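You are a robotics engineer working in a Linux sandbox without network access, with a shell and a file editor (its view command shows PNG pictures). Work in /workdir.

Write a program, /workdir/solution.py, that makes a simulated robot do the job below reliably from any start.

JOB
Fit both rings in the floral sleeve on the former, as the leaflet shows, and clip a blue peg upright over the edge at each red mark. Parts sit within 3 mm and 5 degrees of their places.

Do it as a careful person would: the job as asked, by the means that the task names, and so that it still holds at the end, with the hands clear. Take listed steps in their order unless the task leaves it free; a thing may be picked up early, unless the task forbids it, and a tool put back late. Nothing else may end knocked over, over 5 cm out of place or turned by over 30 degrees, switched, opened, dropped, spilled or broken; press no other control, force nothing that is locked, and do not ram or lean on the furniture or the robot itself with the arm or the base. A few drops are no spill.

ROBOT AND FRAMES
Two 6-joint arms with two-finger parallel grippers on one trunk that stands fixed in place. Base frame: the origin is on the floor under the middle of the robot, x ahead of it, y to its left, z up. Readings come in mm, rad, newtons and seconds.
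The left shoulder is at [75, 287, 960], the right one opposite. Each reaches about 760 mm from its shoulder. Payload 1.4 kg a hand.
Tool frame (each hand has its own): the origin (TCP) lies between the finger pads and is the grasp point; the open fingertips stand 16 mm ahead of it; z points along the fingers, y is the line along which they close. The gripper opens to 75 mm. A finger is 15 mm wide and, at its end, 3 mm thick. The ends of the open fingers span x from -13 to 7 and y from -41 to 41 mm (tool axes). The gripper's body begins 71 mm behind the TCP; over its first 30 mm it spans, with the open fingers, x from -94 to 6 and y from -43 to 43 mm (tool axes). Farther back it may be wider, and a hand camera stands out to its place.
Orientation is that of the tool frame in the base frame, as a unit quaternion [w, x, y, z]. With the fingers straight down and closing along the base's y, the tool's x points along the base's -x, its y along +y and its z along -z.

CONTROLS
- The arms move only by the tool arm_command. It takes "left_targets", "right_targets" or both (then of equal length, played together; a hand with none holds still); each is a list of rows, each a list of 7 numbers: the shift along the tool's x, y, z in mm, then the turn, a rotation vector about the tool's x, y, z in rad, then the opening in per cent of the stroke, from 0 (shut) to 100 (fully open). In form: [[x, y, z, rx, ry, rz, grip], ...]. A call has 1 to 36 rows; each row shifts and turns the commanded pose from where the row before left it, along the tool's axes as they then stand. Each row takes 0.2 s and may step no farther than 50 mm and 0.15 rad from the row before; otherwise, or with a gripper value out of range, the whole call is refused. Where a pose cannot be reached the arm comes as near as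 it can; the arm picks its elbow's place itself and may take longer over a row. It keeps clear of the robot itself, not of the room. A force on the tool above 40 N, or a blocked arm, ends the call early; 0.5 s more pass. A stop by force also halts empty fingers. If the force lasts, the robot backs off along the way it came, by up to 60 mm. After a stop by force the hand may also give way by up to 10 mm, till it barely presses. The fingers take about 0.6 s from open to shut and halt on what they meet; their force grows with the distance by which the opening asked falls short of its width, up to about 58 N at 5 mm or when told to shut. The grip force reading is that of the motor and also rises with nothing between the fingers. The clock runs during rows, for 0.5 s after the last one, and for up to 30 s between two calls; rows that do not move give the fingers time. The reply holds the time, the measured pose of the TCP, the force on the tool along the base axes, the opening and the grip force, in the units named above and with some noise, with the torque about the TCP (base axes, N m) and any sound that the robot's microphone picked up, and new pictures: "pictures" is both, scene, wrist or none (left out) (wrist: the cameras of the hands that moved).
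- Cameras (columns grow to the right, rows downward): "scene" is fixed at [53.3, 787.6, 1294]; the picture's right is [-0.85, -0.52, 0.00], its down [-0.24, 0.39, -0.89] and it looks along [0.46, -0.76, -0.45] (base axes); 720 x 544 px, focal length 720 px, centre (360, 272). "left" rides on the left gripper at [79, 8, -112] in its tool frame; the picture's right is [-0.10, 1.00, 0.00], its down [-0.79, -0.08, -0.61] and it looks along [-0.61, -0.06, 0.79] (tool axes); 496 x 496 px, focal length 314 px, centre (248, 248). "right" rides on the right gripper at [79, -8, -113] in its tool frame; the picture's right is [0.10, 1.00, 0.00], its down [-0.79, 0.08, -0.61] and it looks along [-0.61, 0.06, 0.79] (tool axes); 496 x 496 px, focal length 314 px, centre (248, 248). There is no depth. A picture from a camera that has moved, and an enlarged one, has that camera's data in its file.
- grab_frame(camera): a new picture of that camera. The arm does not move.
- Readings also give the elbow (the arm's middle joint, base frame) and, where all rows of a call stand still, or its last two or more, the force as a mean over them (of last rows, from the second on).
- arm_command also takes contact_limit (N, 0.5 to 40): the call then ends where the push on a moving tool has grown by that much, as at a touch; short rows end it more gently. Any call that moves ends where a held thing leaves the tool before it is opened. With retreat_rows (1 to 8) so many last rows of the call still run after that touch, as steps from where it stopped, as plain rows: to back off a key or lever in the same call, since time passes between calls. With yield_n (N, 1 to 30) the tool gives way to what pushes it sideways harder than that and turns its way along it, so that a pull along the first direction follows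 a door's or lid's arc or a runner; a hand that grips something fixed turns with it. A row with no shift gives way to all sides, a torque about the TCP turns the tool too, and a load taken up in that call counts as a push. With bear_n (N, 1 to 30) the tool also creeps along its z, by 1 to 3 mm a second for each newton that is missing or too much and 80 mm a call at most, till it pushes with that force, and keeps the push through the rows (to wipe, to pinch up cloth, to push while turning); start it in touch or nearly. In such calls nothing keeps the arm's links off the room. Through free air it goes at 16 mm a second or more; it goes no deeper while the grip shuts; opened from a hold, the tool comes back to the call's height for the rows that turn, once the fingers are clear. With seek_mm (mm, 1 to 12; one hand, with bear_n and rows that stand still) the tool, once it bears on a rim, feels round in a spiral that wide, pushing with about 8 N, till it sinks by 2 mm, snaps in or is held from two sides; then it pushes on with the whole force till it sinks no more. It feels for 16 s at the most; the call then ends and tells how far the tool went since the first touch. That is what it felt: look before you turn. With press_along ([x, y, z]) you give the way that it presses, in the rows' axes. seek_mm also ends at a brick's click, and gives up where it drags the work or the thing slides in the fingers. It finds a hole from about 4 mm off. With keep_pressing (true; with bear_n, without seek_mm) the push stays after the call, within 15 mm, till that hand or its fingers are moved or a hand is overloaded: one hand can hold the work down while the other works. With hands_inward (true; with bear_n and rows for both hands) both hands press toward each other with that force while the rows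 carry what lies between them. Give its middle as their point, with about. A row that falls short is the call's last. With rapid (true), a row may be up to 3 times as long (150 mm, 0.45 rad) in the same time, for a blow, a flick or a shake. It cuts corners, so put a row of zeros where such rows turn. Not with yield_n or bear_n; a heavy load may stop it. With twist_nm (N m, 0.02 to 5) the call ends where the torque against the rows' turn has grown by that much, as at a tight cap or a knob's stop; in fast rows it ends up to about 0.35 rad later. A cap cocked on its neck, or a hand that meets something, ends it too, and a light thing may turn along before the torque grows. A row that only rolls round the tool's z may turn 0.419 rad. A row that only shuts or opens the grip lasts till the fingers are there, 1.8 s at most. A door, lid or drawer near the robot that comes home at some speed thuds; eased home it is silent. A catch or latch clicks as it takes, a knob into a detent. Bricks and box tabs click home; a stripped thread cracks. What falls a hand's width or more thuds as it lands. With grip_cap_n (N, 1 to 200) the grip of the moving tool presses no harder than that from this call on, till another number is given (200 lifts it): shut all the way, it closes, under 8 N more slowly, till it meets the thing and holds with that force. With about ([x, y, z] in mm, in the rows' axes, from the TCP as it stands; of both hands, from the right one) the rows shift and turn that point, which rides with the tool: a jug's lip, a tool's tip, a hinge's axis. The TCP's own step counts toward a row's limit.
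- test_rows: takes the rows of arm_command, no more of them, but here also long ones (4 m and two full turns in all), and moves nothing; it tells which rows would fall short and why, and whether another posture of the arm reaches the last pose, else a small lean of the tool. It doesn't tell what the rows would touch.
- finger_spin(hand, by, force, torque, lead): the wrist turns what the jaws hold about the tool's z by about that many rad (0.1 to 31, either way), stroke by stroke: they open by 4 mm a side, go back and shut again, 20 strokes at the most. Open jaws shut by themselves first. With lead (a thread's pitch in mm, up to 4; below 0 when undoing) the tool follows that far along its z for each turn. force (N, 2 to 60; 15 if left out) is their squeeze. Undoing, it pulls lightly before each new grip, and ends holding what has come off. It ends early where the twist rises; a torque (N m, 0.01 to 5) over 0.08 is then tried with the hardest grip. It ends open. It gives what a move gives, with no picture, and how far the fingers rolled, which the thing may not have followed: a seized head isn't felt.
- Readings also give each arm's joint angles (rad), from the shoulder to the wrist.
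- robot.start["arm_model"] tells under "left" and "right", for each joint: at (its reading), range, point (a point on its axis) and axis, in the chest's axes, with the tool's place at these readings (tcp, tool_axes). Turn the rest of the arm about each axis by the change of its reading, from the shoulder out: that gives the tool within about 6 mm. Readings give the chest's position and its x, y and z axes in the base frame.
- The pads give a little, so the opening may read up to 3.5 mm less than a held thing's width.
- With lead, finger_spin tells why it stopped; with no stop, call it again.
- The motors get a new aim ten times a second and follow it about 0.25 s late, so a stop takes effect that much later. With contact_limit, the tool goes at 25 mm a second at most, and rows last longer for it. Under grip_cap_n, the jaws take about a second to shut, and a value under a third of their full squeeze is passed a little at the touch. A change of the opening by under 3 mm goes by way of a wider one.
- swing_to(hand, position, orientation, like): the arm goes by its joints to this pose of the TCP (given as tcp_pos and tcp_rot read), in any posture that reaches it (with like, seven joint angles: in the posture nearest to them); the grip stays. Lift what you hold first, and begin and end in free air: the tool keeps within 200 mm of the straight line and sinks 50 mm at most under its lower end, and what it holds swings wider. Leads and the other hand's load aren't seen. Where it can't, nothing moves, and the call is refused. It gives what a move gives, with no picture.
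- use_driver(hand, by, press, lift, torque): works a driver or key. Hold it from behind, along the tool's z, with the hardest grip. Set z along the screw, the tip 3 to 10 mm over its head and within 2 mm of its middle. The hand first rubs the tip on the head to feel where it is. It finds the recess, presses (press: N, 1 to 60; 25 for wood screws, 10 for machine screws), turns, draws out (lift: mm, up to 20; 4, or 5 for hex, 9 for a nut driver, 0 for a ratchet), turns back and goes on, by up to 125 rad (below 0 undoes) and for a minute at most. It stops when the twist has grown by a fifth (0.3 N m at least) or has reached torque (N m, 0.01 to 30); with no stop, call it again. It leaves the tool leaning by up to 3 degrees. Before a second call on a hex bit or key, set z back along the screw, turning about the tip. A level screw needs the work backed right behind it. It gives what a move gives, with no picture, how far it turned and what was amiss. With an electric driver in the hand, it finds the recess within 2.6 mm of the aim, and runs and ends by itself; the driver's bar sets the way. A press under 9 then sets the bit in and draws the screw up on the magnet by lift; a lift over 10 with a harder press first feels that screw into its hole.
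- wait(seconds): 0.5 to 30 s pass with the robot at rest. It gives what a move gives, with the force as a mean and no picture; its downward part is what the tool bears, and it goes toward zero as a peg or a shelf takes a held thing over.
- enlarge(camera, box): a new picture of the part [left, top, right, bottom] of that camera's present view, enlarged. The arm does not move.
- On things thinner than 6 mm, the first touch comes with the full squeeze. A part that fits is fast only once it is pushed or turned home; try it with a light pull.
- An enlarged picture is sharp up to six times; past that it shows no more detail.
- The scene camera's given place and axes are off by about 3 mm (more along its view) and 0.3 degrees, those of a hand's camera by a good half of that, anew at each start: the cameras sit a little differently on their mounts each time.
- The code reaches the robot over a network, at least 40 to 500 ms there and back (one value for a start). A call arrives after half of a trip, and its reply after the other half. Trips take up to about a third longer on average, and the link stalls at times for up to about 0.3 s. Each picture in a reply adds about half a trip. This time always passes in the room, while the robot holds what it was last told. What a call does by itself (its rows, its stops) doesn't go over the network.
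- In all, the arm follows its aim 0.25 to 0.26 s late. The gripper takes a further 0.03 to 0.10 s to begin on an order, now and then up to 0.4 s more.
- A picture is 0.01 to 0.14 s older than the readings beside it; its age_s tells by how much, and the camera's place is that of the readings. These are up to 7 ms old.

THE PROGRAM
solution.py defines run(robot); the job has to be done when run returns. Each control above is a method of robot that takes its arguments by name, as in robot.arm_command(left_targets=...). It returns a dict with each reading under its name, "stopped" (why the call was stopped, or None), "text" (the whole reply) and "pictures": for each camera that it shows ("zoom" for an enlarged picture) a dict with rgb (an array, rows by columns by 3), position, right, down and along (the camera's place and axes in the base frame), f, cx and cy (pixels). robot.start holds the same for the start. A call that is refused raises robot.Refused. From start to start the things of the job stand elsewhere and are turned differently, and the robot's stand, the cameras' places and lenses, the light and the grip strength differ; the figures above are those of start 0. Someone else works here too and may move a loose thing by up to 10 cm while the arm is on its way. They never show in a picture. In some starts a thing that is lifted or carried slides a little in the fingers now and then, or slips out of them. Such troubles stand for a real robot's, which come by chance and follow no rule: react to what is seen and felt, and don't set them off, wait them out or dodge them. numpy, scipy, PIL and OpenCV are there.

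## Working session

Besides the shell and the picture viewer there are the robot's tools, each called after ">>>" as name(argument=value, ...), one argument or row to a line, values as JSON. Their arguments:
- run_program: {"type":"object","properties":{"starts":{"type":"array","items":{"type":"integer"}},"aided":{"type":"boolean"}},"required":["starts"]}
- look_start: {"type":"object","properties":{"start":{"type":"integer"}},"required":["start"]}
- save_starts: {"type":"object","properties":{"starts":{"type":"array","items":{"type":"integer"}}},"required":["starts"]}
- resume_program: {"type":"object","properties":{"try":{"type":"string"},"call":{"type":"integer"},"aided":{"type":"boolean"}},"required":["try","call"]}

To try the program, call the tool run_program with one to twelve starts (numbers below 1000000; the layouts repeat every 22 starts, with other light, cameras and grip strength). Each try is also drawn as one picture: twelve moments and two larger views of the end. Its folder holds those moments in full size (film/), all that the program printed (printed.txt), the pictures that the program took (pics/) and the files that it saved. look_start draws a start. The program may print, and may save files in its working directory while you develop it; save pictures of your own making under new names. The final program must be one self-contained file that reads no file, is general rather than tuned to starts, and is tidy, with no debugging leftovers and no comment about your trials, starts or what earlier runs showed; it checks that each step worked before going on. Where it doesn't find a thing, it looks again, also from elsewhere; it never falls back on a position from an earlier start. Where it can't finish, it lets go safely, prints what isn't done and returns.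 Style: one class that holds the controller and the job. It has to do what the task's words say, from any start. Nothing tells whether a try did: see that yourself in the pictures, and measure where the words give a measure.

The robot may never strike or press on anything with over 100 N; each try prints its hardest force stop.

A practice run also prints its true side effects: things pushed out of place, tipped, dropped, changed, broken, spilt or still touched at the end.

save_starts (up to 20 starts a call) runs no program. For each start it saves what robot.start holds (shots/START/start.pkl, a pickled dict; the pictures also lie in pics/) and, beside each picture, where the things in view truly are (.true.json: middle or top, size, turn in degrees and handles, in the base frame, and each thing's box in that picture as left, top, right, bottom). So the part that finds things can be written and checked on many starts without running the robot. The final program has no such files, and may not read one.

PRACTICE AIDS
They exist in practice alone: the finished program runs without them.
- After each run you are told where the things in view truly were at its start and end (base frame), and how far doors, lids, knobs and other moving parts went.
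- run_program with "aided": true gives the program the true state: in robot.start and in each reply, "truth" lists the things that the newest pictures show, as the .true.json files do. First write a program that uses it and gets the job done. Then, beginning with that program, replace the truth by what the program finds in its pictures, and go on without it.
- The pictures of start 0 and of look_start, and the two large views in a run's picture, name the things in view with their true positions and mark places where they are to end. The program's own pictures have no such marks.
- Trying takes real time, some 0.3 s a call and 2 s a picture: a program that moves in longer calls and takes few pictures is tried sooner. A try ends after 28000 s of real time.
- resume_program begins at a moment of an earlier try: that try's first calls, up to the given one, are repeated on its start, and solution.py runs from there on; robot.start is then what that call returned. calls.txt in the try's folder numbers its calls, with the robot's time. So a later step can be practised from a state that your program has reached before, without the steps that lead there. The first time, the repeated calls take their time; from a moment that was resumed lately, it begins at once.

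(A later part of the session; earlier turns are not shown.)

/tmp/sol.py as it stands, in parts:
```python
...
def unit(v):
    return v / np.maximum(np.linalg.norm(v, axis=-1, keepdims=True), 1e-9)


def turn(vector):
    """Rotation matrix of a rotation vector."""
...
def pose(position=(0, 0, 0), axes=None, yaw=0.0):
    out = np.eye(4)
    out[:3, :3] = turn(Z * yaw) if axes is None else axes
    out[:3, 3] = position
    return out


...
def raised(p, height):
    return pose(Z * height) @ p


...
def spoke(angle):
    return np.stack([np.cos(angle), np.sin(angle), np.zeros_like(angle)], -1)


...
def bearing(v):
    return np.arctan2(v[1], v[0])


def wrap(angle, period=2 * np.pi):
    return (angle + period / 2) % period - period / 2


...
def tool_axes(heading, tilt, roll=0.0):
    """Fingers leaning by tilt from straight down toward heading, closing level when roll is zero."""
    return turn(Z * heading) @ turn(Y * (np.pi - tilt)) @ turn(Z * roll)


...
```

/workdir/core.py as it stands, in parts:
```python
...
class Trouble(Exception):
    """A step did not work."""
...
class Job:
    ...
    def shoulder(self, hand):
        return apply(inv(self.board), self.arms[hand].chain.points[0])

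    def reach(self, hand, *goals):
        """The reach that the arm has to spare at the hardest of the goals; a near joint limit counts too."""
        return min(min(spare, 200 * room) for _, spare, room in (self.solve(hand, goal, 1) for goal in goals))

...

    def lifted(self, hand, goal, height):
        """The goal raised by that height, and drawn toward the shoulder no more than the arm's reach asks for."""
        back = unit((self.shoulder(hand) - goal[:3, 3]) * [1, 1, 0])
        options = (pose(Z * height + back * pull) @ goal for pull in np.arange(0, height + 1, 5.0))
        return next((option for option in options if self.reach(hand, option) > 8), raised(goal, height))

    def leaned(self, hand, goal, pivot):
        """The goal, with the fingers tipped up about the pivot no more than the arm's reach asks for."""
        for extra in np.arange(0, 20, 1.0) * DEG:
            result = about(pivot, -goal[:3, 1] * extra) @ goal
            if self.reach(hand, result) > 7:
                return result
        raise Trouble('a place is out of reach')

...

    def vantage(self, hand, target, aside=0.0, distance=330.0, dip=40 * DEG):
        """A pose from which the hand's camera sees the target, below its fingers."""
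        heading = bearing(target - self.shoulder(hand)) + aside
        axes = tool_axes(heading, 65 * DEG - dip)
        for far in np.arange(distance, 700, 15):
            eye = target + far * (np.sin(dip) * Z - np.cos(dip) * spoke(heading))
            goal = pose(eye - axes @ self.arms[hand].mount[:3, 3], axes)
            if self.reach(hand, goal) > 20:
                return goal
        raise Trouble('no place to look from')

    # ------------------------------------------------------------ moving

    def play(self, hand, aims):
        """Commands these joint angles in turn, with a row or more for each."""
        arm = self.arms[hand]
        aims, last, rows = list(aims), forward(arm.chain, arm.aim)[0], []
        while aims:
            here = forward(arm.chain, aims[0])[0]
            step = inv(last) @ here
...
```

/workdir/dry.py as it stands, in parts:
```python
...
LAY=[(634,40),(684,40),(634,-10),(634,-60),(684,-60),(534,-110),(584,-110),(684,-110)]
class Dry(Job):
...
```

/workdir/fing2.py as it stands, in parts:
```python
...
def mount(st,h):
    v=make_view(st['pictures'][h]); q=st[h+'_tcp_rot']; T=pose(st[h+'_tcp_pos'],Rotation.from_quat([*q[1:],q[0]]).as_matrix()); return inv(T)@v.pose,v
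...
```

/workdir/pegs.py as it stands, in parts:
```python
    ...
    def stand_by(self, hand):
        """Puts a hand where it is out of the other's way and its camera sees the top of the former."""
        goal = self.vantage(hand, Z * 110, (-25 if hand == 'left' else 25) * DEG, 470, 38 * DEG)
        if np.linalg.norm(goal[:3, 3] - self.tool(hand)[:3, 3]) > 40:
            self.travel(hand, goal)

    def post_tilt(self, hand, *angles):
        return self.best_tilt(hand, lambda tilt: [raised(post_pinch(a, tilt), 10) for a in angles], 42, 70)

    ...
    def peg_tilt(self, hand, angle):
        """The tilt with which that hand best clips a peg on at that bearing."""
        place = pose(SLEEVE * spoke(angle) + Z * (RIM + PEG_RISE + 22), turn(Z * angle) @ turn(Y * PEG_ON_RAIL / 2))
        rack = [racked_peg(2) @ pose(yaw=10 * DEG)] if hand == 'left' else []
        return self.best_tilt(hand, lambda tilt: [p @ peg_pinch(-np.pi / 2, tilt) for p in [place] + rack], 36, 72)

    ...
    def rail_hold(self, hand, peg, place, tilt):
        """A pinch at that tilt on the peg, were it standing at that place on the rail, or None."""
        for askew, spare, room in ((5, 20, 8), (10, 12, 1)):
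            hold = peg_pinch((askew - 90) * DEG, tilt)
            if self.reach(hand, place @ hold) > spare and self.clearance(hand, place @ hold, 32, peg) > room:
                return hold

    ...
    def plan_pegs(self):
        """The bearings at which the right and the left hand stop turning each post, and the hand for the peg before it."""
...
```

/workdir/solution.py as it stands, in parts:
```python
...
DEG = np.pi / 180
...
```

```bash
cd /workdir && python3 - <<'EOF'
s=open('core.py').read()
a=s.index('    def vantage('); b=s.index('    # ------------------------------------------------------------ moving')
s=s[:a]+'''    def vantage(self, hand, target, aside=0.0, distance=330.0, dip=40 * DEG):
        """A pose from which the hand's camera sees the target below its fingers; flatter where the reach asks for it."""
        for ease in np.linspace(0, 1, 11):
            heading, slope = bearing(target - self.shoulder(hand)) + aside * (1 - ease / 2), dip * (1 - ease / 2)
            axes = tool_axes(heading, 70 * DEG - slope)
            eye = target + (distance + 80 * ease) * (np.sin(slope) * Z - np.cos(slope) * spoke(heading))
            goal = pose(eye - axes @ self.arms[hand].mount[:3, 3], axes)
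            if self.reach(hand, goal) > 20:
                return goal
        raise Trouble('there is no place to look from')

'''+s[b:]
open('core.py','w').write(s)
s=open('pegs.py').read()
s=s.replace("470, 38 * DEG)","440, 33 * DEG)")
open('pegs.py','w').write(s)
EOF
OMP_NUM_THREADS=1 python3 dry.py 3 | grep -v "peg error\|peg seat\|peg placed\|grip"
```

```text
========= (634, -60)
[0] plan 170.0 130.0 right
[2] turn right -1 -120.0 170.0 44.0
[6] NEAR right [5, 5, 5, 5] <module> turn_former rise
[9] NEAR right [-3, -4, -5, -4, -5, -4, -3, -2, 1, 3, 6, 7, 8, 8, 8, 8, 8, 7] <module> turn_former go
[15] NEAR right [3, 5, 10] <module> turn_former rise
[16] fetch right 8 52.0 -80.0
[23] NEAR right [10, 7] fetch_peg grab_peg go
[25] NEAR right [1, 4, 11] clip_peg fetch_peg rise
[39] NEAR right [4, 2, 1, 1, 1] clip_peg lower_peg rise
[43] NEAR right [9, 9, 9] seat_peg release_peg rise
[51] turn left -1 -190.0 130.0 50.0
[57] NEAR left [5, 5, 5, 5] <module> turn_former rise
[60] NEAR left [-3, -3, -4, -4, -4, -3, -3, -1, -6, -10] <module> turn_former go
[64] NEAR left [-10, -9, -7] <module> turn_former rise
[68] fetch right 7 52.0 -80.0
[76] NEAR right [10, 7] fetch_peg grab_peg go
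[78] NEAR right [1, 4, 11] clip_peg fetch_peg rise
[92] NEAR right [4, 2, 1, 1, 1] clip_peg lower_peg rise
[96] NEAR right [9, 9, 9] seat_peg release_peg rise
[100] fetch right 6 42.0 -85.0
[110] NEAR right [1, 4, 11] clip_peg fetch_peg rise
[123] NEAR right [4, 2, 2, 1, 1] clip_peg lower_peg rise
[127] NEAR right [9, 9, 9] seat_peg release_peg rise
[131] turn right 0 -110.0 170.0 52.0
[131] NEAR right [24, 27, 26, 30, 30, 30, 7] <module> turn_former travel
[136] NEAR right [5, 5, 5, 5] <module> turn_former rise
[139] NEAR right [-3, -4, -3, -4, -4, -3, -3, -2, 0, 3, 5, 5, 5, 5, 5, 5, 5, 3, -2, -7, -10] <module> turn_former go
[145] NEAR right [-10, -9, -7] <module> turn_former rise
[146] fetch right 5 52.0 -80.0
[152] NEAR right [10, 7] fetch_peg grab_peg go
[155] NEAR right [1, 4, 11] clip_peg fetch_peg rise
[168] NEAR right [4, 2, 2, 1, 1] clip_peg lower_peg rise
[172] NEAR right [9, 9, 9] seat_peg release_peg rise
[180] turn left 0 170.0 130.0 50.0
[180] NEAR left [30, 30, 30, 30, 30, 30, 30, 30, 30, 27, 19, 30, 28, 6] <module> turn_former travel
[186] NEAR left [5, 5, 5, 5] <module> turn_former rise
[188] NEAR left [-3, -3, -4, -4, -4, -4, -3, -2, -2, -7, -10] <module> turn_former go
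[193] NEAR left [-10, -9, -7] <module> turn_former rise
[197] fetch right 4 52.0 -85.0
[206] NEAR right [10, 10] fetch_peg grab_peg go
[208] NEAR right [1, 4, 11] clip_peg fetch_peg rise
[210] UNREACH right [14.24 -0.25] clip_peg lower_peg travel
[221] NEAR right [4, 2, 1, 1, 1] clip_peg lower_peg rise
[226] NEAR right [9, 9, 9] seat_peg release_peg rise
[230] fetch right 3 42.0 -85.0
[230] UNREACH right [24.34 -0.19] fetch_peg grab_peg travel
[238] NEAR right [1, 4, 11] clip_peg fetch_peg rise
[240] UNREACH right [19.22 -0.2 ] clip_peg lower_peg travel
[253] NEAR right [4, 2, 1, 1, 1] clip_peg lower_peg rise
[258] NEAR right [9, 9, 9] seat_peg release_peg rise
[261] turn right 1 250.0 170.0 52.0
[261] NEAR right [24, 27, 26, 30, 30, 30, 7] <module> turn_former travel
[266] NEAR right [5, 5, 5, 5] <module> turn_former rise
[269] NEAR right [-3, -4, -3, -4, -4, -3, -3, -2, 0, 3, 5, 5, 5, 5, 5, 5, 5, 3, -2, -7, -10] <module> turn_former go
[275] NEAR right [-10, -9, -7] <module> turn_former rise
[277] fetch right 2 52.0 -80.0
[277] UNREACH right [19.63 -0.35] fetch_peg grab_peg travel
[282] NEAR right [10, 7] fetch_peg grab_peg go
[285] NEAR right [1, 4, 11] clip_peg fetch_peg rise
[287] UNREACH right [14.22 -0.37] clip_peg lower_peg travel
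[298] NEAR right [4, 2, 2, 1, 1] clip_peg lower_peg rise
[302] NEAR right [9, 9, 9] seat_peg release_peg rise
[310] turn left 1 170.0 130.0 50.0
[310] NEAR left [30, 30, 30, 30, 30, 30, 30, 30, 30, 27, 19, 30, 28, 6] <module> turn_former travel
[316] NEAR left [5, 5, 5, 5] <module> turn_former rise
[318] NEAR left [-3, -3, -4, -4, -4, -3, -3, -1, -6, -10] <module> turn_former go
[322] NEAR left [-10, -9, -7] <module> turn_former rise
[327] fetch right 1 52.0 -80.0
[335] NEAR right [10, 7] fetch_peg grab_peg go
[338] NEAR right [1, 4, 11] clip_peg fetch_peg rise
[339] UNREACH right [ 0.06 -0.78] clip_peg lower_peg travel
[339] ARMS right 44 clip_peg lower_peg travel
[351] NEAR right [4, 2, 2, 1, 1] clip_peg lower_peg rise
[355] NEAR right [9, 9, 9] seat_peg release_peg rise
[359] fetch right 0 42.0 -80.0
[359] UNREACH right [ 0.06 -0.66] fetch_peg grab_peg travel
[359] ARMS right 45 fetch_peg grab_peg travel
[366] NEAR right [10, 10] fetch_peg grab_peg go
[368] NEAR right [1, 4, 11] clip_peg fetch_peg rise
[370] UNREACH right [ 0.06 -0.66] clip_peg lower_peg travel
[384] NEAR right [4, 2, 1, 1, 1] clip_peg lower_peg rise
[388] NEAR right [9, 9, 9] seat_peg release_peg rise
time 391.99999999999966 looks 78 calls 130 cpu 27.662256423
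```

```bash
cd /workdir && python3 - <<'EOF'
s=open('core.py').read()
a=s.index('    def lifted('); b=s.index('    def leaned')
s=s[:a]+'''    def lifted(self, hand, goal, height):
        """The goal raised by that height; drawn in and turned to point away from the shoulder if the arm needs it."""
        back = unit((self.shoulder(hand) - goal[:3, 3]) * [1, 1, 0])
        swing = np.clip(wrap(bearing(-back) + np.pi / 2 - bearing(goal[:3, 1])), *np.array([-0.4, 0.4]) * height * DEG)
        options = []
        for ease in np.linspace(0, 1, 9):
            option = pose(goal[:3, 3] + height * (Z + ease * back), turn(Z * ease * swing) @ goal[:3, :3])
            options.append((self.reach(hand, option), option))
            if options[-1][0] > 10:
                break
        return max(options, key=lambda option: option[0])[1]

'''+s[b:]
open('core.py','w').write(s)
s=open('pegs.py').read()
s=s.replace("if self.reach(hand, place @ hold) > spare and","if self.reach(hand, place @ hold, raised(place @ hold, 26)) > spare and")
s=s.replace("((5, 20, 8), (10, 12, 1))","((5, 20, 8), (10, 8, 1))")
open('pegs.py','w').write(s)
EOF
cat > t4.py <<'EOF'
from dry import *
f=lambda r:f'{r.tilt/DEG:.0f}/{r.cost:.0f}'
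for lay in product((534,584,634,684),(40,-10,-60,-110)):
    j=Dry(lay); print(lay,'*' if lay in LAY else ' ',end=' ')
    for a in np.array([120,125,130])*DEG:
        print(f(j.post_tilt('left',a)),f(j.post_tilt('right',a+120*DEG)),f(j.peg_tilt('right',a+20*DEG)),f(j.peg_tilt('left',a-20*DEG)),f(j.peg_tilt('right',a-20*DEG)),end=' | ')
    print(np.array(j.plan_pegs()[:2])/DEG,j.plan_pegs()[2])
EOF
OMP_NUM_THREADS=1 python3 t4.py
```

```text
(534, 40)   42/42 42/42 38/38 36/36 56/56 | 42/42 42/42 36/36 36/36 54/54 | 42/42 42/42 36/36 36/36 50/50 | [200. 125.] left
(534, -10)   42/42 42/42 36/36 36/37 48/48 | 42/42 42/42 36/36 36/37 44/44 | 42/42 42/42 36/36 36/37 42/42 | [190. 120.] left
(534, -60)   42/42 42/42 36/36 46/46 40/40 | 42/42 42/42 36/36 46/46 38/38 | 42/42 42/42 36/36 46/46 36/36 | [170. 130.] right
(534, -110) * 42/42 42/42 36/36 58/58 36/36 | 42/42 42/42 36/36 58/58 36/36 | 42/42 42/42 36/36 58/58 36/36 | [160. 120.] right
(584, 40)   42/42 42/42 44/45 36/36 64/68 | 42/42 42/42 44/44 36/36 60/60 | 42/42 44/44 42/43 36/36 58/58 | [200. 125.] left
(584, -10)   42/42 42/42 38/38 44/44 56/56 | 42/42 42/42 38/38 44/44 52/52 | 42/42 42/42 36/37 44/44 50/50 | [190. 130.] left
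(584, -60)   42/42 42/42 36/36 54/54 48/48 | 42/42 42/42 36/36 54/54 46/46 | 42/42 42/42 36/36 54/54 42/43 | [170. 130.] right
(584, -110) * 46/48 42/42 36/36 66/74 42/42 | 46/46 42/42 36/36 66/74 40/40 | 44/44 42/42 36/36 66/74 38/38 | [160. 130.] right
(634, 40) * 44/44 50/51 54/54 44/44 72/99 | 42/42 54/54 52/52 44/44 70/86 | 42/42 58/58 52/52 44/44 66/74 | [200. 125.] left
(634, -10) * 48/48 46/46 48/48 54/54 64/68 | 46/46 50/50 46/46 54/54 60/60 | 44/44 54/54 46/46 54/54 58/58 | [190. 120.] left
(634, -60) * 52/52 44/44 42/42 64/68 56/56 | 50/50 48/48 42/42 64/68 54/54 | 48/48 52/52 42/42 64/68 52/52 | [170. 130.] right
(634, -110)   58/58 42/42 38/38 72/119 50/50 | 56/56 46/46 38/38 72/119 48/48 | 54/54 52/52 38/38 72/119 46/46 | [160. 130.] right
(684, 40) * 60/60 64/72 62/67 56/56 72/1169 | 56/56 70/86 62/63 56/56 72/1142 | 52/52 70/116 62/64 56/56 72/118 | [200. 115.] left
(684, -10)   62/62 62/62 58/58 64/71 72/107 | 58/58 66/74 58/58 64/71 70/88 | 56/56 70/98 58/58 64/71 68/80 | [180. 120.] left
(684, -60) * 66/79 58/58 52/52 72/117 66/74 | 64/68 64/68 52/52 72/117 62/66 | 60/61 70/91 52/53 72/117 60/60 | [170. 125.] right
(684, -110) * 70/107 58/58 48/48 72/1187 60/60 | 70/87 64/68 48/48 72/1187 58/58 | 68/80 70/97 50/50 72/1187 56/56 | [160. 125.] right
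```

```bash
cd /workdir && ls && wc -l vis.py arm.py kit.py core.py job.py pegs.py dev.py m1.py build.py dry.py && cat vis.py
```

```text
arm.py
base.py
build.py
core.py
couple.py
dbg.py
dev.py
dry.py
em.py
exp1.py
exp2.py
exp3.py
exp4.py
fing.py
fing2.py
fing3.py
fing4.py
fm.pkl
fm.py
fm2.py
fr.py
geo.py
j.py
job.py
kin.py
kit.py
leaf.py
lib.py
log.txt
m0.png
m1.png
m1.py
m2.py
m3.py
m4.py
m5.py
mont.py
montf.py
old
old2
pegm.py
pegs.py
pics
plot.py
reach.py
reach2.py
reach3.py
replay.py
runs
shots
solution.py
stalk.py
start0
summ.py
sv.py
t1.py
t2.py
t3.py
t4.py
turnreach.py
vis.py
  500 vis.py
   66 arm.py
  130 kit.py
  402 core.py
  288 job.py
  245 pegs.py
   72 dev.py
    4 m1.py
   10 build.py
   46 dry.py
 1763 total
from types import SimpleNamespace as Rec

import cv2
import numpy as np
from scipy.linalg import block_diag
from scipy.spatial import ConvexHull
from scipy.spatial.transform import Rotation

cv2.setNumThreads(1)
DEG = np.pi / 180
X, Y, Z = np.eye(3)


# ---------------------------------------------------------------- poses (4 x 4 matrices)

def unit(v):
    return v / np.maximum(np.linalg.norm(v, axis=-1, keepdims=True), 1e-9)


def turn(vector):
    """Rotation matrix of a rotation vector."""
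    x, y, z = vector
    angle = np.sqrt(x * x + y * y + z * z)
    if angle < 1e-9:
        return np.eye(3)
    k = np.array([[0, -z, y], [z, 0, -x], [-y, x, 0]]) / angle
    return np.eye(3) + np.sin(angle) * k + (1 - np.cos(angle)) * k @ k


def rotvec(matrix):
    return Rotation.from_matrix(matrix).as_rotvec()


def pose(position=(0, 0, 0), axes=None, yaw=0.0):
    out = np.eye(4)
    out[:3, :3] = turn(Z * yaw) if axes is None else axes
    out[:3, 3] = position
    return out


def inv(p):
    return pose(-p[:3, :3].T @ p[:3, 3], p[:3, :3].T)


def apply(p, points):
    return np.asarray(points, float) @ p[:3, :3].T + p[:3, 3]


def nudge(p, step):
    """The pose shifted by step[:3] and turned by step[3:] about its origin, in the outer axes."""
    return pose(p[:3, 3] + step[:3], turn(step[3:]) @ p[:3, :3])


def offset(a, b):
    """The step that nudges pose b onto pose a."""
    return np.r_[a[:3, 3] - b[:3, 3], rotvec(a[:3, :3] @ b[:3, :3].T)]


def about(point, vector):
    """The motion that turns by a rotation vector about a point."""
    return pose(point) @ pose(axes=turn(vector)) @ pose(-np.asarray(point))


def raised(p, height):
    return pose(Z * height) @ p


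def lean_of(p):
    return np.arccos(np.clip(p[2, 2], -1, 1))


def spoke(angle):
    return np.stack([np.cos(angle), np.sin(angle), np.zeros_like(angle)], -1)


def yaw_of(p):
    return bearing(p[:, 0])


def bearing(v):
    return np.arctan2(v[1], v[0])


def wrap(angle, period=2 * np.pi):
    return (angle + period / 2) % period - period / 2


def spread(shift, turn_deg):
    """Sizes of a step's six parts: mm for the shift, degrees for the turn."""
    return np.r_[np.broadcast_to(shift, 3), np.broadcast_to(turn_deg, 3) * DEG]


def doubt(shift, turn_deg):
    """Covariance of a pose with these standard deviations."""
    return np.diag(spread(shift, turn_deg) ** 2)


def carry(lever):
    """Turns a step about one point into the same step about the point that lies that far from it."""
    out = np.eye(6)
    out[:3, 3:] = np.cross(lever, np.eye(3))
    return out


# ---------------------------------------------------------------- solids and their edges

ANY, WHITE, BLUE, RED, DARK = range(5)


def hull(corners, tint=ANY, pitch=4.0, drawn=True, creases=True):
    """A convex solid, with points along its edges."""
    corners = np.asarray(corners, float)
    shape = ConvexHull(corners)
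    normals = shape.equations[:, :3]
    rows = []
    for a, simplex in enumerate(shape.simplices if drawn else []):
        for k, b in enumerate(shape.neighbors[a]):
            if a < b and normals[a] @ normals[b] < 0.9999:
                p, q = corners[np.delete(simplex, k)]
                length = np.linalg.norm(q - p)
                count = int(round(length / pitch)) if length > 4 else int(length > 2.4)
                rows += [np.r_[p + (q - p) * (i + 0.5) / count, (q - p) / length, normals[a], normals[b]]
                         for i in range(count)]
    edges = np.reshape(rows, (-1, 12))
    return Rec(kind='hull', planes=np.unique(shape.equations.round(6), axis=0), tint=tint, edges=edges,
               creases=creases, cloud=np.r_[corners, edges[:, :3]])


def block(centre, size, place=None, **options):
    corners = np.array([[x, y, z] for x in (-.5, .5) for y in (-.5, .5) for z in (-.5, .5)]) * size + centre
    return hull(corners if place is None else apply(place, corners), **options)


def drum(low, high, radius, top_radius=None, hollow=False, tint=ANY, pitch=4.0):
    """An upright cylinder, cone or thin tube."""
    circle = radius * spoke(np.linspace(0, 2 * np.pi, int(radius), endpoint=False))
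    return Rec(kind='drum', low=low, high=high, radius=radius, top_radius=top_radius or radius, hollow=hollow,
               tint=tint, pitch=pitch, cloud=np.concatenate([circle + Z * z for z in (low, (low + high) / 2, high)]))


def wire(points, tangents, tint=WHITE):
    return Rec(kind='wire', points=points, tangents=tangents, tint=tint, cloud=points)


def paint(points, tangents, tint=RED):
    """Ends of painted bands on a wire; the tangents point out of the paint."""
    return Rec(kind='paint', points=points, tangents=tangents, tint=tint, cloud=points)


def contour(start, end, outward, tint, pitch=1.5):
    """A straight piece of outline that is always seen from the same side."""
    start, end = np.asarray(start, float), np.asarray(end, float)
    share = np.linspace(0.1, 0.9, int(np.linalg.norm(end - start) / pitch) + 1)[:, None]
    return Rec(kind='contour', tint=tint, cloud=np.array([start, end]),
               edges=np.c_[start + share * (end - start), 0 * share + unit(end - start), 0 * share + outward])


def outline(solid, eye):
    """Rows of point, tangent and outward direction (zero on a crease) of the edges that face the eye."""
    if solid.kind == 'contour':
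        return solid.edges
    if solid.kind == 'hull':
        e = solid.edges
        sight = unit(eye - e[:, :3])
        a, b = (sight * e[:, 6:9]).sum(1), (sight * e[:, 9:]).sum(1)
        rim = np.minimum(a, b) < 0.05
        out = np.cross(e[:, 3:6], sight)
        out *= (np.sign((out * (e[:, 6:9] + e[:, 9:])).sum(1)) * rim)[:, None]
        sharp = ((e[:, 6:9] * e[:, 9:]).sum(1) < 0.8) & solid.creases
        return np.c_[e[:, :6], out][(np.maximum(a, b) > 0.05) & (rim | sharp)]
    if solid.kind in ('wire', 'paint'):
        p, t = solid.points, solid.tangents
        sight = unit(eye - p)
        across = unit(np.cross(t, sight))
        if solid.kind == 'paint':
            return np.c_[p, across, t][np.abs((t * sight).sum(1)) < 0.85]
        return np.r_[np.c_[p + WIRE * across, t, across], np.c_[p - WIRE * across, t, -across]]
    angles = np.linspace(0, 2 * np.pi, int(2 * np.pi * solid.radius / solid.pitch), endpoint=False)
    out, along = spoke(angles), spoke(angles + np.pi / 2)
    rows = [np.c_[out * r + Z * z, along, 0 * out] for r, z in
            ((solid.radius, solid.low), (solid.top_radius, solid.high))]
    if solid.radius == solid.top_radius and np.hypot(*eye[:2]) > solid.radius:
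        heights = np.arange(solid.low + 2, solid.high - 1, solid.pitch)[:, None]
        for side in (-1, 1):
            d = spoke(np.arctan2(eye[1], eye[0]) + side * np.arccos(solid.radius / np.hypot(*eye[:2])))
            rows.append(np.c_[d * solid.radius + heights * Z, 0 * heights + Z, 0 * heights + d])
    return np.concatenate(rows)


def blocks(solid, eye, points):
    """Which of the points the solid hides from the eye."""
    ray = points - eye
    end = 1 - 0.8 / np.linalg.norm(ray, axis=1)
    if solid.kind == 'hull':
        height = solid.planes[:, :3] @ eye + solid.planes[:, 3] + 0.15
        rate = ray @ solid.planes[:, :3].T
        cut = -height / np.where(np.abs(rate) < 1e-9, 1e-9, rate)
        enter = np.where(rate <= -1e-9, cut, 0).max(1).clip(0)
        return enter < np.minimum(np.where(rate > -1e-9, cut, 1).min(1), end)
    if solid.kind != 'drum':
        return np.zeros(len(points), bool)
    radius = min(solid.radius, solid.top_radius) - 0.3
    a, b = (ray[:, :2] ** 2).sum(1) + 1e-9, ray[:, :2] @ eye[:2]
    square = b * b - a * (eye[:2] @ eye[:2] - radius ** 2)
    cuts = (np.sqrt(square.clip(0))[:, None] * [-1, 1] - b[:, None]) / a[:, None]
    if solid.hollow:
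        z = eye[2] + cuts * ray[:, 2:]
        hit = (z > solid.low + 0.3) & (z < solid.high - 0.3) & (cuts > 0) & (cuts < end[:, None] - 0.01)
        return (square > 0) & hit.any(1)
    ends = np.sort((np.array([solid.low + 0.2, solid.high - 0.2]) - eye[2]) / (ray[:, 2:] + 1e-9), axis=1)
    enter, leave = np.maximum(cuts[:, 0], ends[:, 0]).clip(0), np.minimum(cuts[:, 1], ends[:, 1])
    return (square > 0) & (enter < np.minimum(leave, end))


WIRE = 1.5


# ---------------------------------------------------------------- pictures

def make_view(picture):
    """A picture with its camera's pose and the channels in which edges are sought."""
    axes = Rotation.from_matrix(np.column_stack([picture[k] for k in ('right', 'down', 'along')])).as_matrix()
    rgb = np.asarray(picture['rgb'])
    r, g, b = np.log(cv2.GaussianBlur(rgb.astype(np.float32), (0, 0), 0.7) + 20).transpose(2, 0, 1)
    channels = np.dstack([(r + g + b) / 3, 3 * (r - g), 1.5 * (g - b)])
    return Rec(rgb=rgb, channels=channels, pose=pose(picture['position'], axes), f=float(picture['f']),
               centre=np.array([picture['cx'], picture['cy']], float) - 0.5, size=np.array(rgb.shape[1::-1]), maps={})


# Each tint's signal, as a mix of the channels: it is higher inside the thing than beside it.
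SIGNAL = np.array([[0, 0, 0], [0.8, -0.15, -0.4], [0, -0.25, -0.5], [0, 0.3, 0], [-0.6, 0, 0]])


def blue_patches(view):
    """The pixels of the blue patches in a picture, largest first."""
    blue = (view.channels[..., 1] / 3 + view.channels[..., 2] / 1.5 < -0.4) & (view.channels[..., 2] < -0.15)
    labels = cv2.connectedComponents(cv2.dilate(blue.astype(np.uint8), np.ones((25, 25))))[1] * blue
    sizes = np.bincount(labels[blue])
    return [np.argwhere(labels == k)[:, ::-1] for k in np.argsort(-sizes)[:4] if sizes[k] > 60]


def cast(view, camera, pixels, height):
    """Where the pixels' rays reach that height."""
    rays = np.c_[(pixels - view.centre) / view.f, np.ones(len(pixels))] @ camera[:3, :3].T
    return camera[:3, 3] + rays * (height - camera[2, 3]) / np.minimum(rays[:, 2:], -1e-3)


def project(view, camera, points):
    local = apply(inv(camera), points)
    return view.centre + view.f * local[..., :2] / local[..., 2:].clip(1e-3)


def thing(solids, place, unsure=0.0, slack=0.0):
    """A rigid set of solids with its pose, that pose's covariance and what is added to it between two looks."""
    cloud = np.concatenate([s.cloud for s in solids])
    middle = (cloud.min(0) + cloud.max(0)) / 2
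    return Rec(solids=solids, pose=place, doubt=np.zeros((6, 6)) + unsure, slack=slack, cloud=cloud, middle=middle,
               radius=np.linalg.norm(cloud - middle, axis=1).max() + 2, seen=0, share=0.0)


def moved(item, place, unsure=None):
    return Rec(**{**vars(item), 'pose': place, 'doubt': item.doubt if unsure is None else unsure})


def reframed(item, frame):
    """The thing, given in that frame, in the frame's outer axes."""
    both = block_diag(frame[:3, :3], frame[:3, :3])
    return moved(item, frame @ item.pose, both @ item.doubt @ both.T)


def gap(a, b, enough=30.0):
    """The least distance between two things, roughly and up to enough; below zero where they overlap."""
    gaps = [enough]
    if np.linalg.norm(apply(a.pose, a.middle) - apply(b.pose, b.middle)) > a.radius + b.radius + enough:
        return enough
    for item, points in ((a, apply(inv(a.pose) @ b.pose, b.cloud)), (b, apply(inv(b.pose) @ a.pose, a.cloud))):
        points = points[((points > item.cloud.min(0) - enough) & (points < item.cloud.max(0) + enough)).all(1)]
        for s in item.solids if len(points) else []:
            if s.kind == 'hull':
                gaps.append((s.planes[:, :3] @ points.T + s.planes[:, 3:]).max(0).min())
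            elif s.kind == 'drum':
                out = np.hypot(points[:, 0], points[:, 1]) - s.radius
                gaps.append(np.max([np.abs(out) if s.hollow else out, s.low - points[:, 2], points[:, 2] - s.high], 0).min())
    return min(gaps)


def in_view(view, camera, item, margin=0.0):
    local = apply(inv(camera) @ item.pose, item.middle)
    low, high = -view.centre / view.f, (view.size - view.centre) / view.f
    outside = np.r_[(low * local[2] - local[:2]) / np.hypot(1, low), (local[:2] - high * local[2]) / np.hypot(1, high)]
    return outside.max() < item.radius + margin


def hidden(item, solids, eye, points):
    """Which of the points lie behind these solids of the thing."""
    out = np.zeros(len(points), bool)
    if solids and len(points):
        back = inv(item.pose)
        eye, points = apply(back, eye), apply(back, points)
        near = np.linalg.norm(np.cross(unit(points - eye), item.middle - eye), axis=1) < item.radius
        if near.any():
            out[near] = np.any([blocks(s, eye, points[near]) for s in solids], 0)
    return out


def visible_edges(view, camera, things, screens):
    """Rows of point, tangent, outward direction, tint and owner of the edges in sight, but for blue on blue."""
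    eye = camera[:3, 3]
    rows = [np.zeros((0, 11))]
    for index, item in enumerate(things):
        local_eye, axes = apply(inv(item.pose), eye), item.pose[:3, :3].T
        for solid in item.solids:
            e = outline(solid, local_eye)
            rows.append(np.c_[apply(item.pose, e[:, :3]), e[:, 3:6] @ axes, e[:, 6:] @ axes,
                              np.tile([solid.tint, index], (len(e), 1))])
    e = np.concatenate(rows)
    pixel = project(view, camera, e[:, :3])
    e = e[((pixel > 3) & (pixel < view.size - 4)).all(1) & ((e[:, :3] - eye) @ camera[:3, 2] > 25)]
    for item in list(screens) + list(things):
        e = e[~hidden(item, item.solids, eye, e[:, :3])]
        blue = np.flatnonzero(e[:, 9] == BLUE)
        behind = eye + 5 * (e[blue, :3] + 1.3 * unit(e[blue, 6:9]) - eye)
        e = np.delete(e, blue[hidden(item, [s for s in item.solids if s.tint == BLUE], eye, behind)], 0)
    return e


def pictured(view, camera, e, motions):
    """Those edges in the picture, after each owner's motion."""
    owner = e[:, 10].astype(int)
    motions = np.reshape(motions, (-1, 4, 4))[owner]
    point, tangent, outward = (e[:, :9].reshape(-1, 3, 3) @ motions[:, :3, :3].transpose(0, 2, 1)).transpose(1, 0, 2)
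    point = point + motions[:, :3, 3]
    pixel = project(view, camera, point)
    normal = unit(project(view, camera, point + 0.1 * tangent) - pixel)[:, ::-1] * [1, -1]
    side = np.sign(((project(view, camera, point + 0.1 * outward) - pixel) * normal).sum(1)) * outward.any(1)
    return Rec(point=point, pixel=pixel, normal=normal * np.where(side < 0, -1, 1)[:, None], owner=owner,
               tint=(e[:, 9] * (side != 0)).astype(int))


def pixel_rates(view, camera, edges, things, scale):
    """How the pixels move with the unknowns, which the scale turns into steps of the camera and of each thing."""
    local = apply(inv(camera), edges.point)
    by_point = np.zeros((len(local), 2, 3))
    by_point[:, 0, 0] = by_point[:, 1, 1] = 1
    by_point[:, :, 2] = -local[:, :2] / local[:, 2:]
    by_point = by_point @ camera[:3, :3].T * (view.f / local[:, 2])[:, None, None]

    def rates(origin):
        return np.concatenate([by_point, np.cross((edges.point - origin)[:, None], by_point)], 2)

    origins = np.reshape([item.pose[:3, 3] for item in things], (-1, 3))[edges.owner]
    scale = scale.reshape(len(things) + 1, 6, -1)
    return rates(origins) @ scale[edges.owner + 1] - rates(camera[:3, 3]) @ scale[0]


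def edge_strength(slope, tint):
    """Strength of an edge from the channels' slope along the outward normal."""
    signed = -(slope * SIGNAL[tint]).sum(-1)
    return np.where(tint == ANY, np.sqrt((slope ** 2).sum(-1)), signed.clip(0))


def edge_candidates(view, edges, reach, count=4):
    """The strongest edges along each normal: their distances in pixels, and their weights."""
    steps = np.arange(-reach - 1, reach + 1.01, 0.5)
    along = edges.normal[:, ::-1] * [1, -1]
    profile = 0
    for side in (-1.2, 0, 1.2):
        grid = (edges.pixel + side * along)[:, None] + steps[:, None] * edges.normal[:, None]
        profile = profile + cv2.remap(view.channels, grid.astype(np.float32), None, cv2.INTER_LINEAR,
                                      borderMode=cv2.BORDER_REPLICATE) / 3
    strength = edge_strength(profile[:, 2:] - profile[:, :-2], edges.tint[:, None])
    before, here, after = strength[:, :-2], strength[:, 1:-1], strength[:, 2:]
    peaks = np.where((here > before) & (here >= after) & (here > 0.012), here, 0)
    where = steps[2:-2] + 0.25 * (after - before) / np.maximum(2 * here - before - after, 1e-6)
    best = np.argsort(-peaks, axis=1)[:, :count]
    peaks = np.take_along_axis(peaks, best, 1)
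    return np.take_along_axis(where, best, 1).clip(-reach, reach), peaks / (peaks + 0.06)


def response_map(view, shrink, tint):
    """For each of 16 normal directions, a coarse map of how strong an edge of that tint lies nearby."""
    if (shrink, tint) not in view.maps:
        channels = cv2.resize(view.channels, None, fx=2 / shrink, fy=2 / shrink, interpolation=cv2.INTER_AREA)
        du, dv = (cv2.Sobel(channels, cv2.CV_32F, *order) / 8 for order in ((1, 0), (0, 1)))
        if tint == ANY:
            uu, uv, vv = (du * du).sum(2), (du * dv).sum(2), (dv * dv).sum(2)
            strength, angle = np.sqrt(uu + vv), np.arctan2(2 * uv, uu - vv) / 2
        else:
            u, v = -du @ SIGNAL[tint].astype(np.float32), -dv @ SIGNAL[tint].astype(np.float32)
            strength, angle = np.hypot(u, v), np.arctan2(v, u)
        strength = strength ** 2 / (strength ** 2 + (0.03 if tint == ANY else 0.06) ** 2)
        maps, cos, sin = [], np.cos(angle), np.sin(angle)
        for k in range(8 if tint == ANY else 16):
            match = cv2.addWeighted(cos, np.cos(k * np.pi / 8), sin, np.sin(k * np.pi / 8), 0)
            match = np.square(np.square(np.square(match if tint == ANY else match.clip(0))))
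            near = cv2.dilate(strength * match, np.ones((3, 3)))
            near = cv2.resize(near - 0.7 * cv2.blur(near, (15, 15)), None, fx=0.5, fy=0.5, interpolation=cv2.INTER_AREA)
            maps.append(np.pad(cv2.GaussianBlur(near, (0, 0), 0.7), 1))
        view.maps[shrink, tint] = np.array(maps * (16 // len(maps)))
    return view.maps[shrink, tint]


def coarse_steps(view, edges, rates, keep=4):
    """Searches a grid of steps (in standard deviations) for those that lay the edges on the picture's."""
    chosen = np.flatnonzero(edges.tint != RED)
    chosen = chosen[np.linspace(0, len(chosen) - 1, min(len(chosen), 300)).astype(int)]
    flat = rates[chosen].reshape(-1, rates.shape[2])
    _, sizes, ways = np.linalg.svd(flat / np.sqrt(len(chosen)), full_matrices=False)
    sizes, ways = sizes[:6].clip(1e-6), ways[:6]
    bins = np.round(np.arctan2(edges.normal[chosen, 1], edges.normal[chosen, 0]) / (np.pi / 8)).astype(int) % 16
    tints, which = np.unique(edges.tint[chosen], return_inverse=True)
    steps, span = np.zeros((1, ways.shape[1])), 2.6 * sizes
    for shrink in (8, 4, 2):
        pitch = 0.9 * shrink
        if shrink > 2 and np.prod(2 * np.round(span / (pitch / 2)) + 1) * len(steps) < 6000:
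            continue
        maps = np.array([response_map(view, shrink, tint) for tint in tints])
        counts = np.round(span / pitch)
        while np.prod(2 * counts + 1) * len(steps) > 30000:
            counts[np.flatnonzero(counts)[-1]] -= 1
        grid = np.stack(np.meshgrid(*[np.arange(-n, n + 1) for n in counts]), -1).reshape(-1, len(counts))
        steps = (steps[:, None] + grid * pitch / sizes @ ways).reshape(-1, steps.shape[1])
        to_cells = (np.dstack([rates[chosen], edges.pixel[chosen] + 0.5 + shrink]) / shrink).transpose(1, 2, 0).astype(np.float32)
        scores, layers = [], ((16 * which + bins) * maps[0, 0].size).astype(np.int32)
        for part in np.array_split(steps, len(steps) // 2000 + 1):
            u, v = ((np.c_[part, np.ones(len(part))].astype(np.float32) @ way).astype(np.int32).clip(0, size - 1)
                    for way, size in zip(to_cells, maps.shape[:1:-1]))
            scores.append(maps.take(layers + v * maps.shape[3] + u).mean(1) - 0.003 * (part ** 2).sum(1))
        scores = np.concatenate(scores)
        best = []
        for _ in range(keep if shrink == 2 else 4 * keep):
            best.append(steps[scores.argmax()])
            scores[np.linalg.norm((steps - best[-1]) @ ways.T * sizes, axis=1) < 1.5 * pitch] = -9
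        steps, span = np.array(best), np.minimum(2.6 * sizes, 0.6 * pitch)
    return np.unique(steps, axis=0)


def fit(view, camera, things, screens=()):
    """Lays the things' edges on the picture, moving the camera and the things as far as their doubts allow.

    Screens only hide; those in camera.screens ride with the camera. Returns the camera and the things as
    found, each thing with the number of its edge points in sight and the share of them that lies on an edge.
    """
    present = [i for i, item in enumerate(things) if in_view(view, camera.pose, item, 30)]
    bodies = [camera] + [things[i] for i in present]
    roots = [vectors * np.sqrt(values.clip(0)) for values, vectors in (np.linalg.eigh(b.doubt) for b in bodies)]
    scale = block_diag(*[root[:, np.abs(root).max(0) > 1e-5] for root in roots])

    def placed(step):
        return [moved(b, nudge(b.pose, m)) for b, m in zip(bodies, (scale @ step).reshape(-1, 6))]

    def in_sight(step):
        eye, *items = placed(step)
        hiding = [moved(s, eye.pose @ s.pose) for s in camera.screens] + list(screens)
        return visible_edges(view, eye.pose, items, hiding), [inv(item.pose) for item in items]

    def linearise(step, sight):
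        eye, *items = placed(step)
        edges = pictured(view, eye.pose, sight[0], [item.pose @ back for item, back in zip(items, sight[1])])
        return edges, pixel_rates(view, eye.pose, edges, items, scale)

    def refine(step, sight, reaches):
        out = Rec(step=step, score=-1.0, system=np.eye(len(step)), edges=None)
        for reach in reaches:
            edges, rates = linearise(step, sight)
            if len(rates) < 8:
                break
            rates = np.einsum('ni,nij->nj', edges.normal, rates)
            where, weight = edge_candidates(view, edges, reach)
            change = np.zeros_like(step)
            for width in np.geomspace(reach / 2, max(reach / 6, 0.55), 8):
                miss = where - (rates @ change)[:, None]
                belief = weight * np.exp(-0.5 * (miss / width) ** 2)
                belief /= belief.sum(1, keepdims=True) + 0.12
                system = rates.T @ (rates * belief.sum(1)[:, None]) / (2 * width) ** 2 + np.eye(len(step))
                change = np.linalg.solve(system, rates.T @ (belief * where).sum(1) / (2 * width) ** 2 - step)
            step = step + change
            edges.hit = (weight * (np.abs(where - (rates @ change)[:, None]) < 1.3)).max(1) > 0.2
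            out = Rec(step=step, score=(belief.sum() - 0.25 * step @ step) / len(belief), system=system, edges=edges)
        return out

    starts = [np.zeros(scale.shape[1])]
    expected = in_sight(starts[0])
    first, first_rates = linearise(starts[0], expected)
    if len(first_rates) >= 8 and np.percentile(np.sqrt((first_rates ** 2).sum((1, 2))), 90) > 3:
        starts += list(coarse_steps(view, first, first_rates))
    best = max((refine(step, expected, (6.0, 3.0)) for step in starts), key=lambda r: r.score)
    best = refine(best.step, in_sight(best.step), (3.0, 2.0))
    doubts = scale @ np.linalg.inv(best.system) @ scale.T
    found = placed(best.step)
    result = [moved(item, item.pose) for item in things]
    for item in result:
        item.seen, item.share = 0, 0.0
    for k, body in enumerate(found):
        body.doubt = doubts[6 * k:6 * k + 6, 6 * k:6 * k + 6]
        if k:
            hits = [] if best.edges is None else best.edges.hit[best.edges.owner == k - 1]
            body.seen, body.share = len(hits), np.sum(hits) / max(len(hits), 1)
            result[present[k - 1]] = body
    return Rec(camera=found[0], things=result, score=best.score, edges=best.edges)
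```

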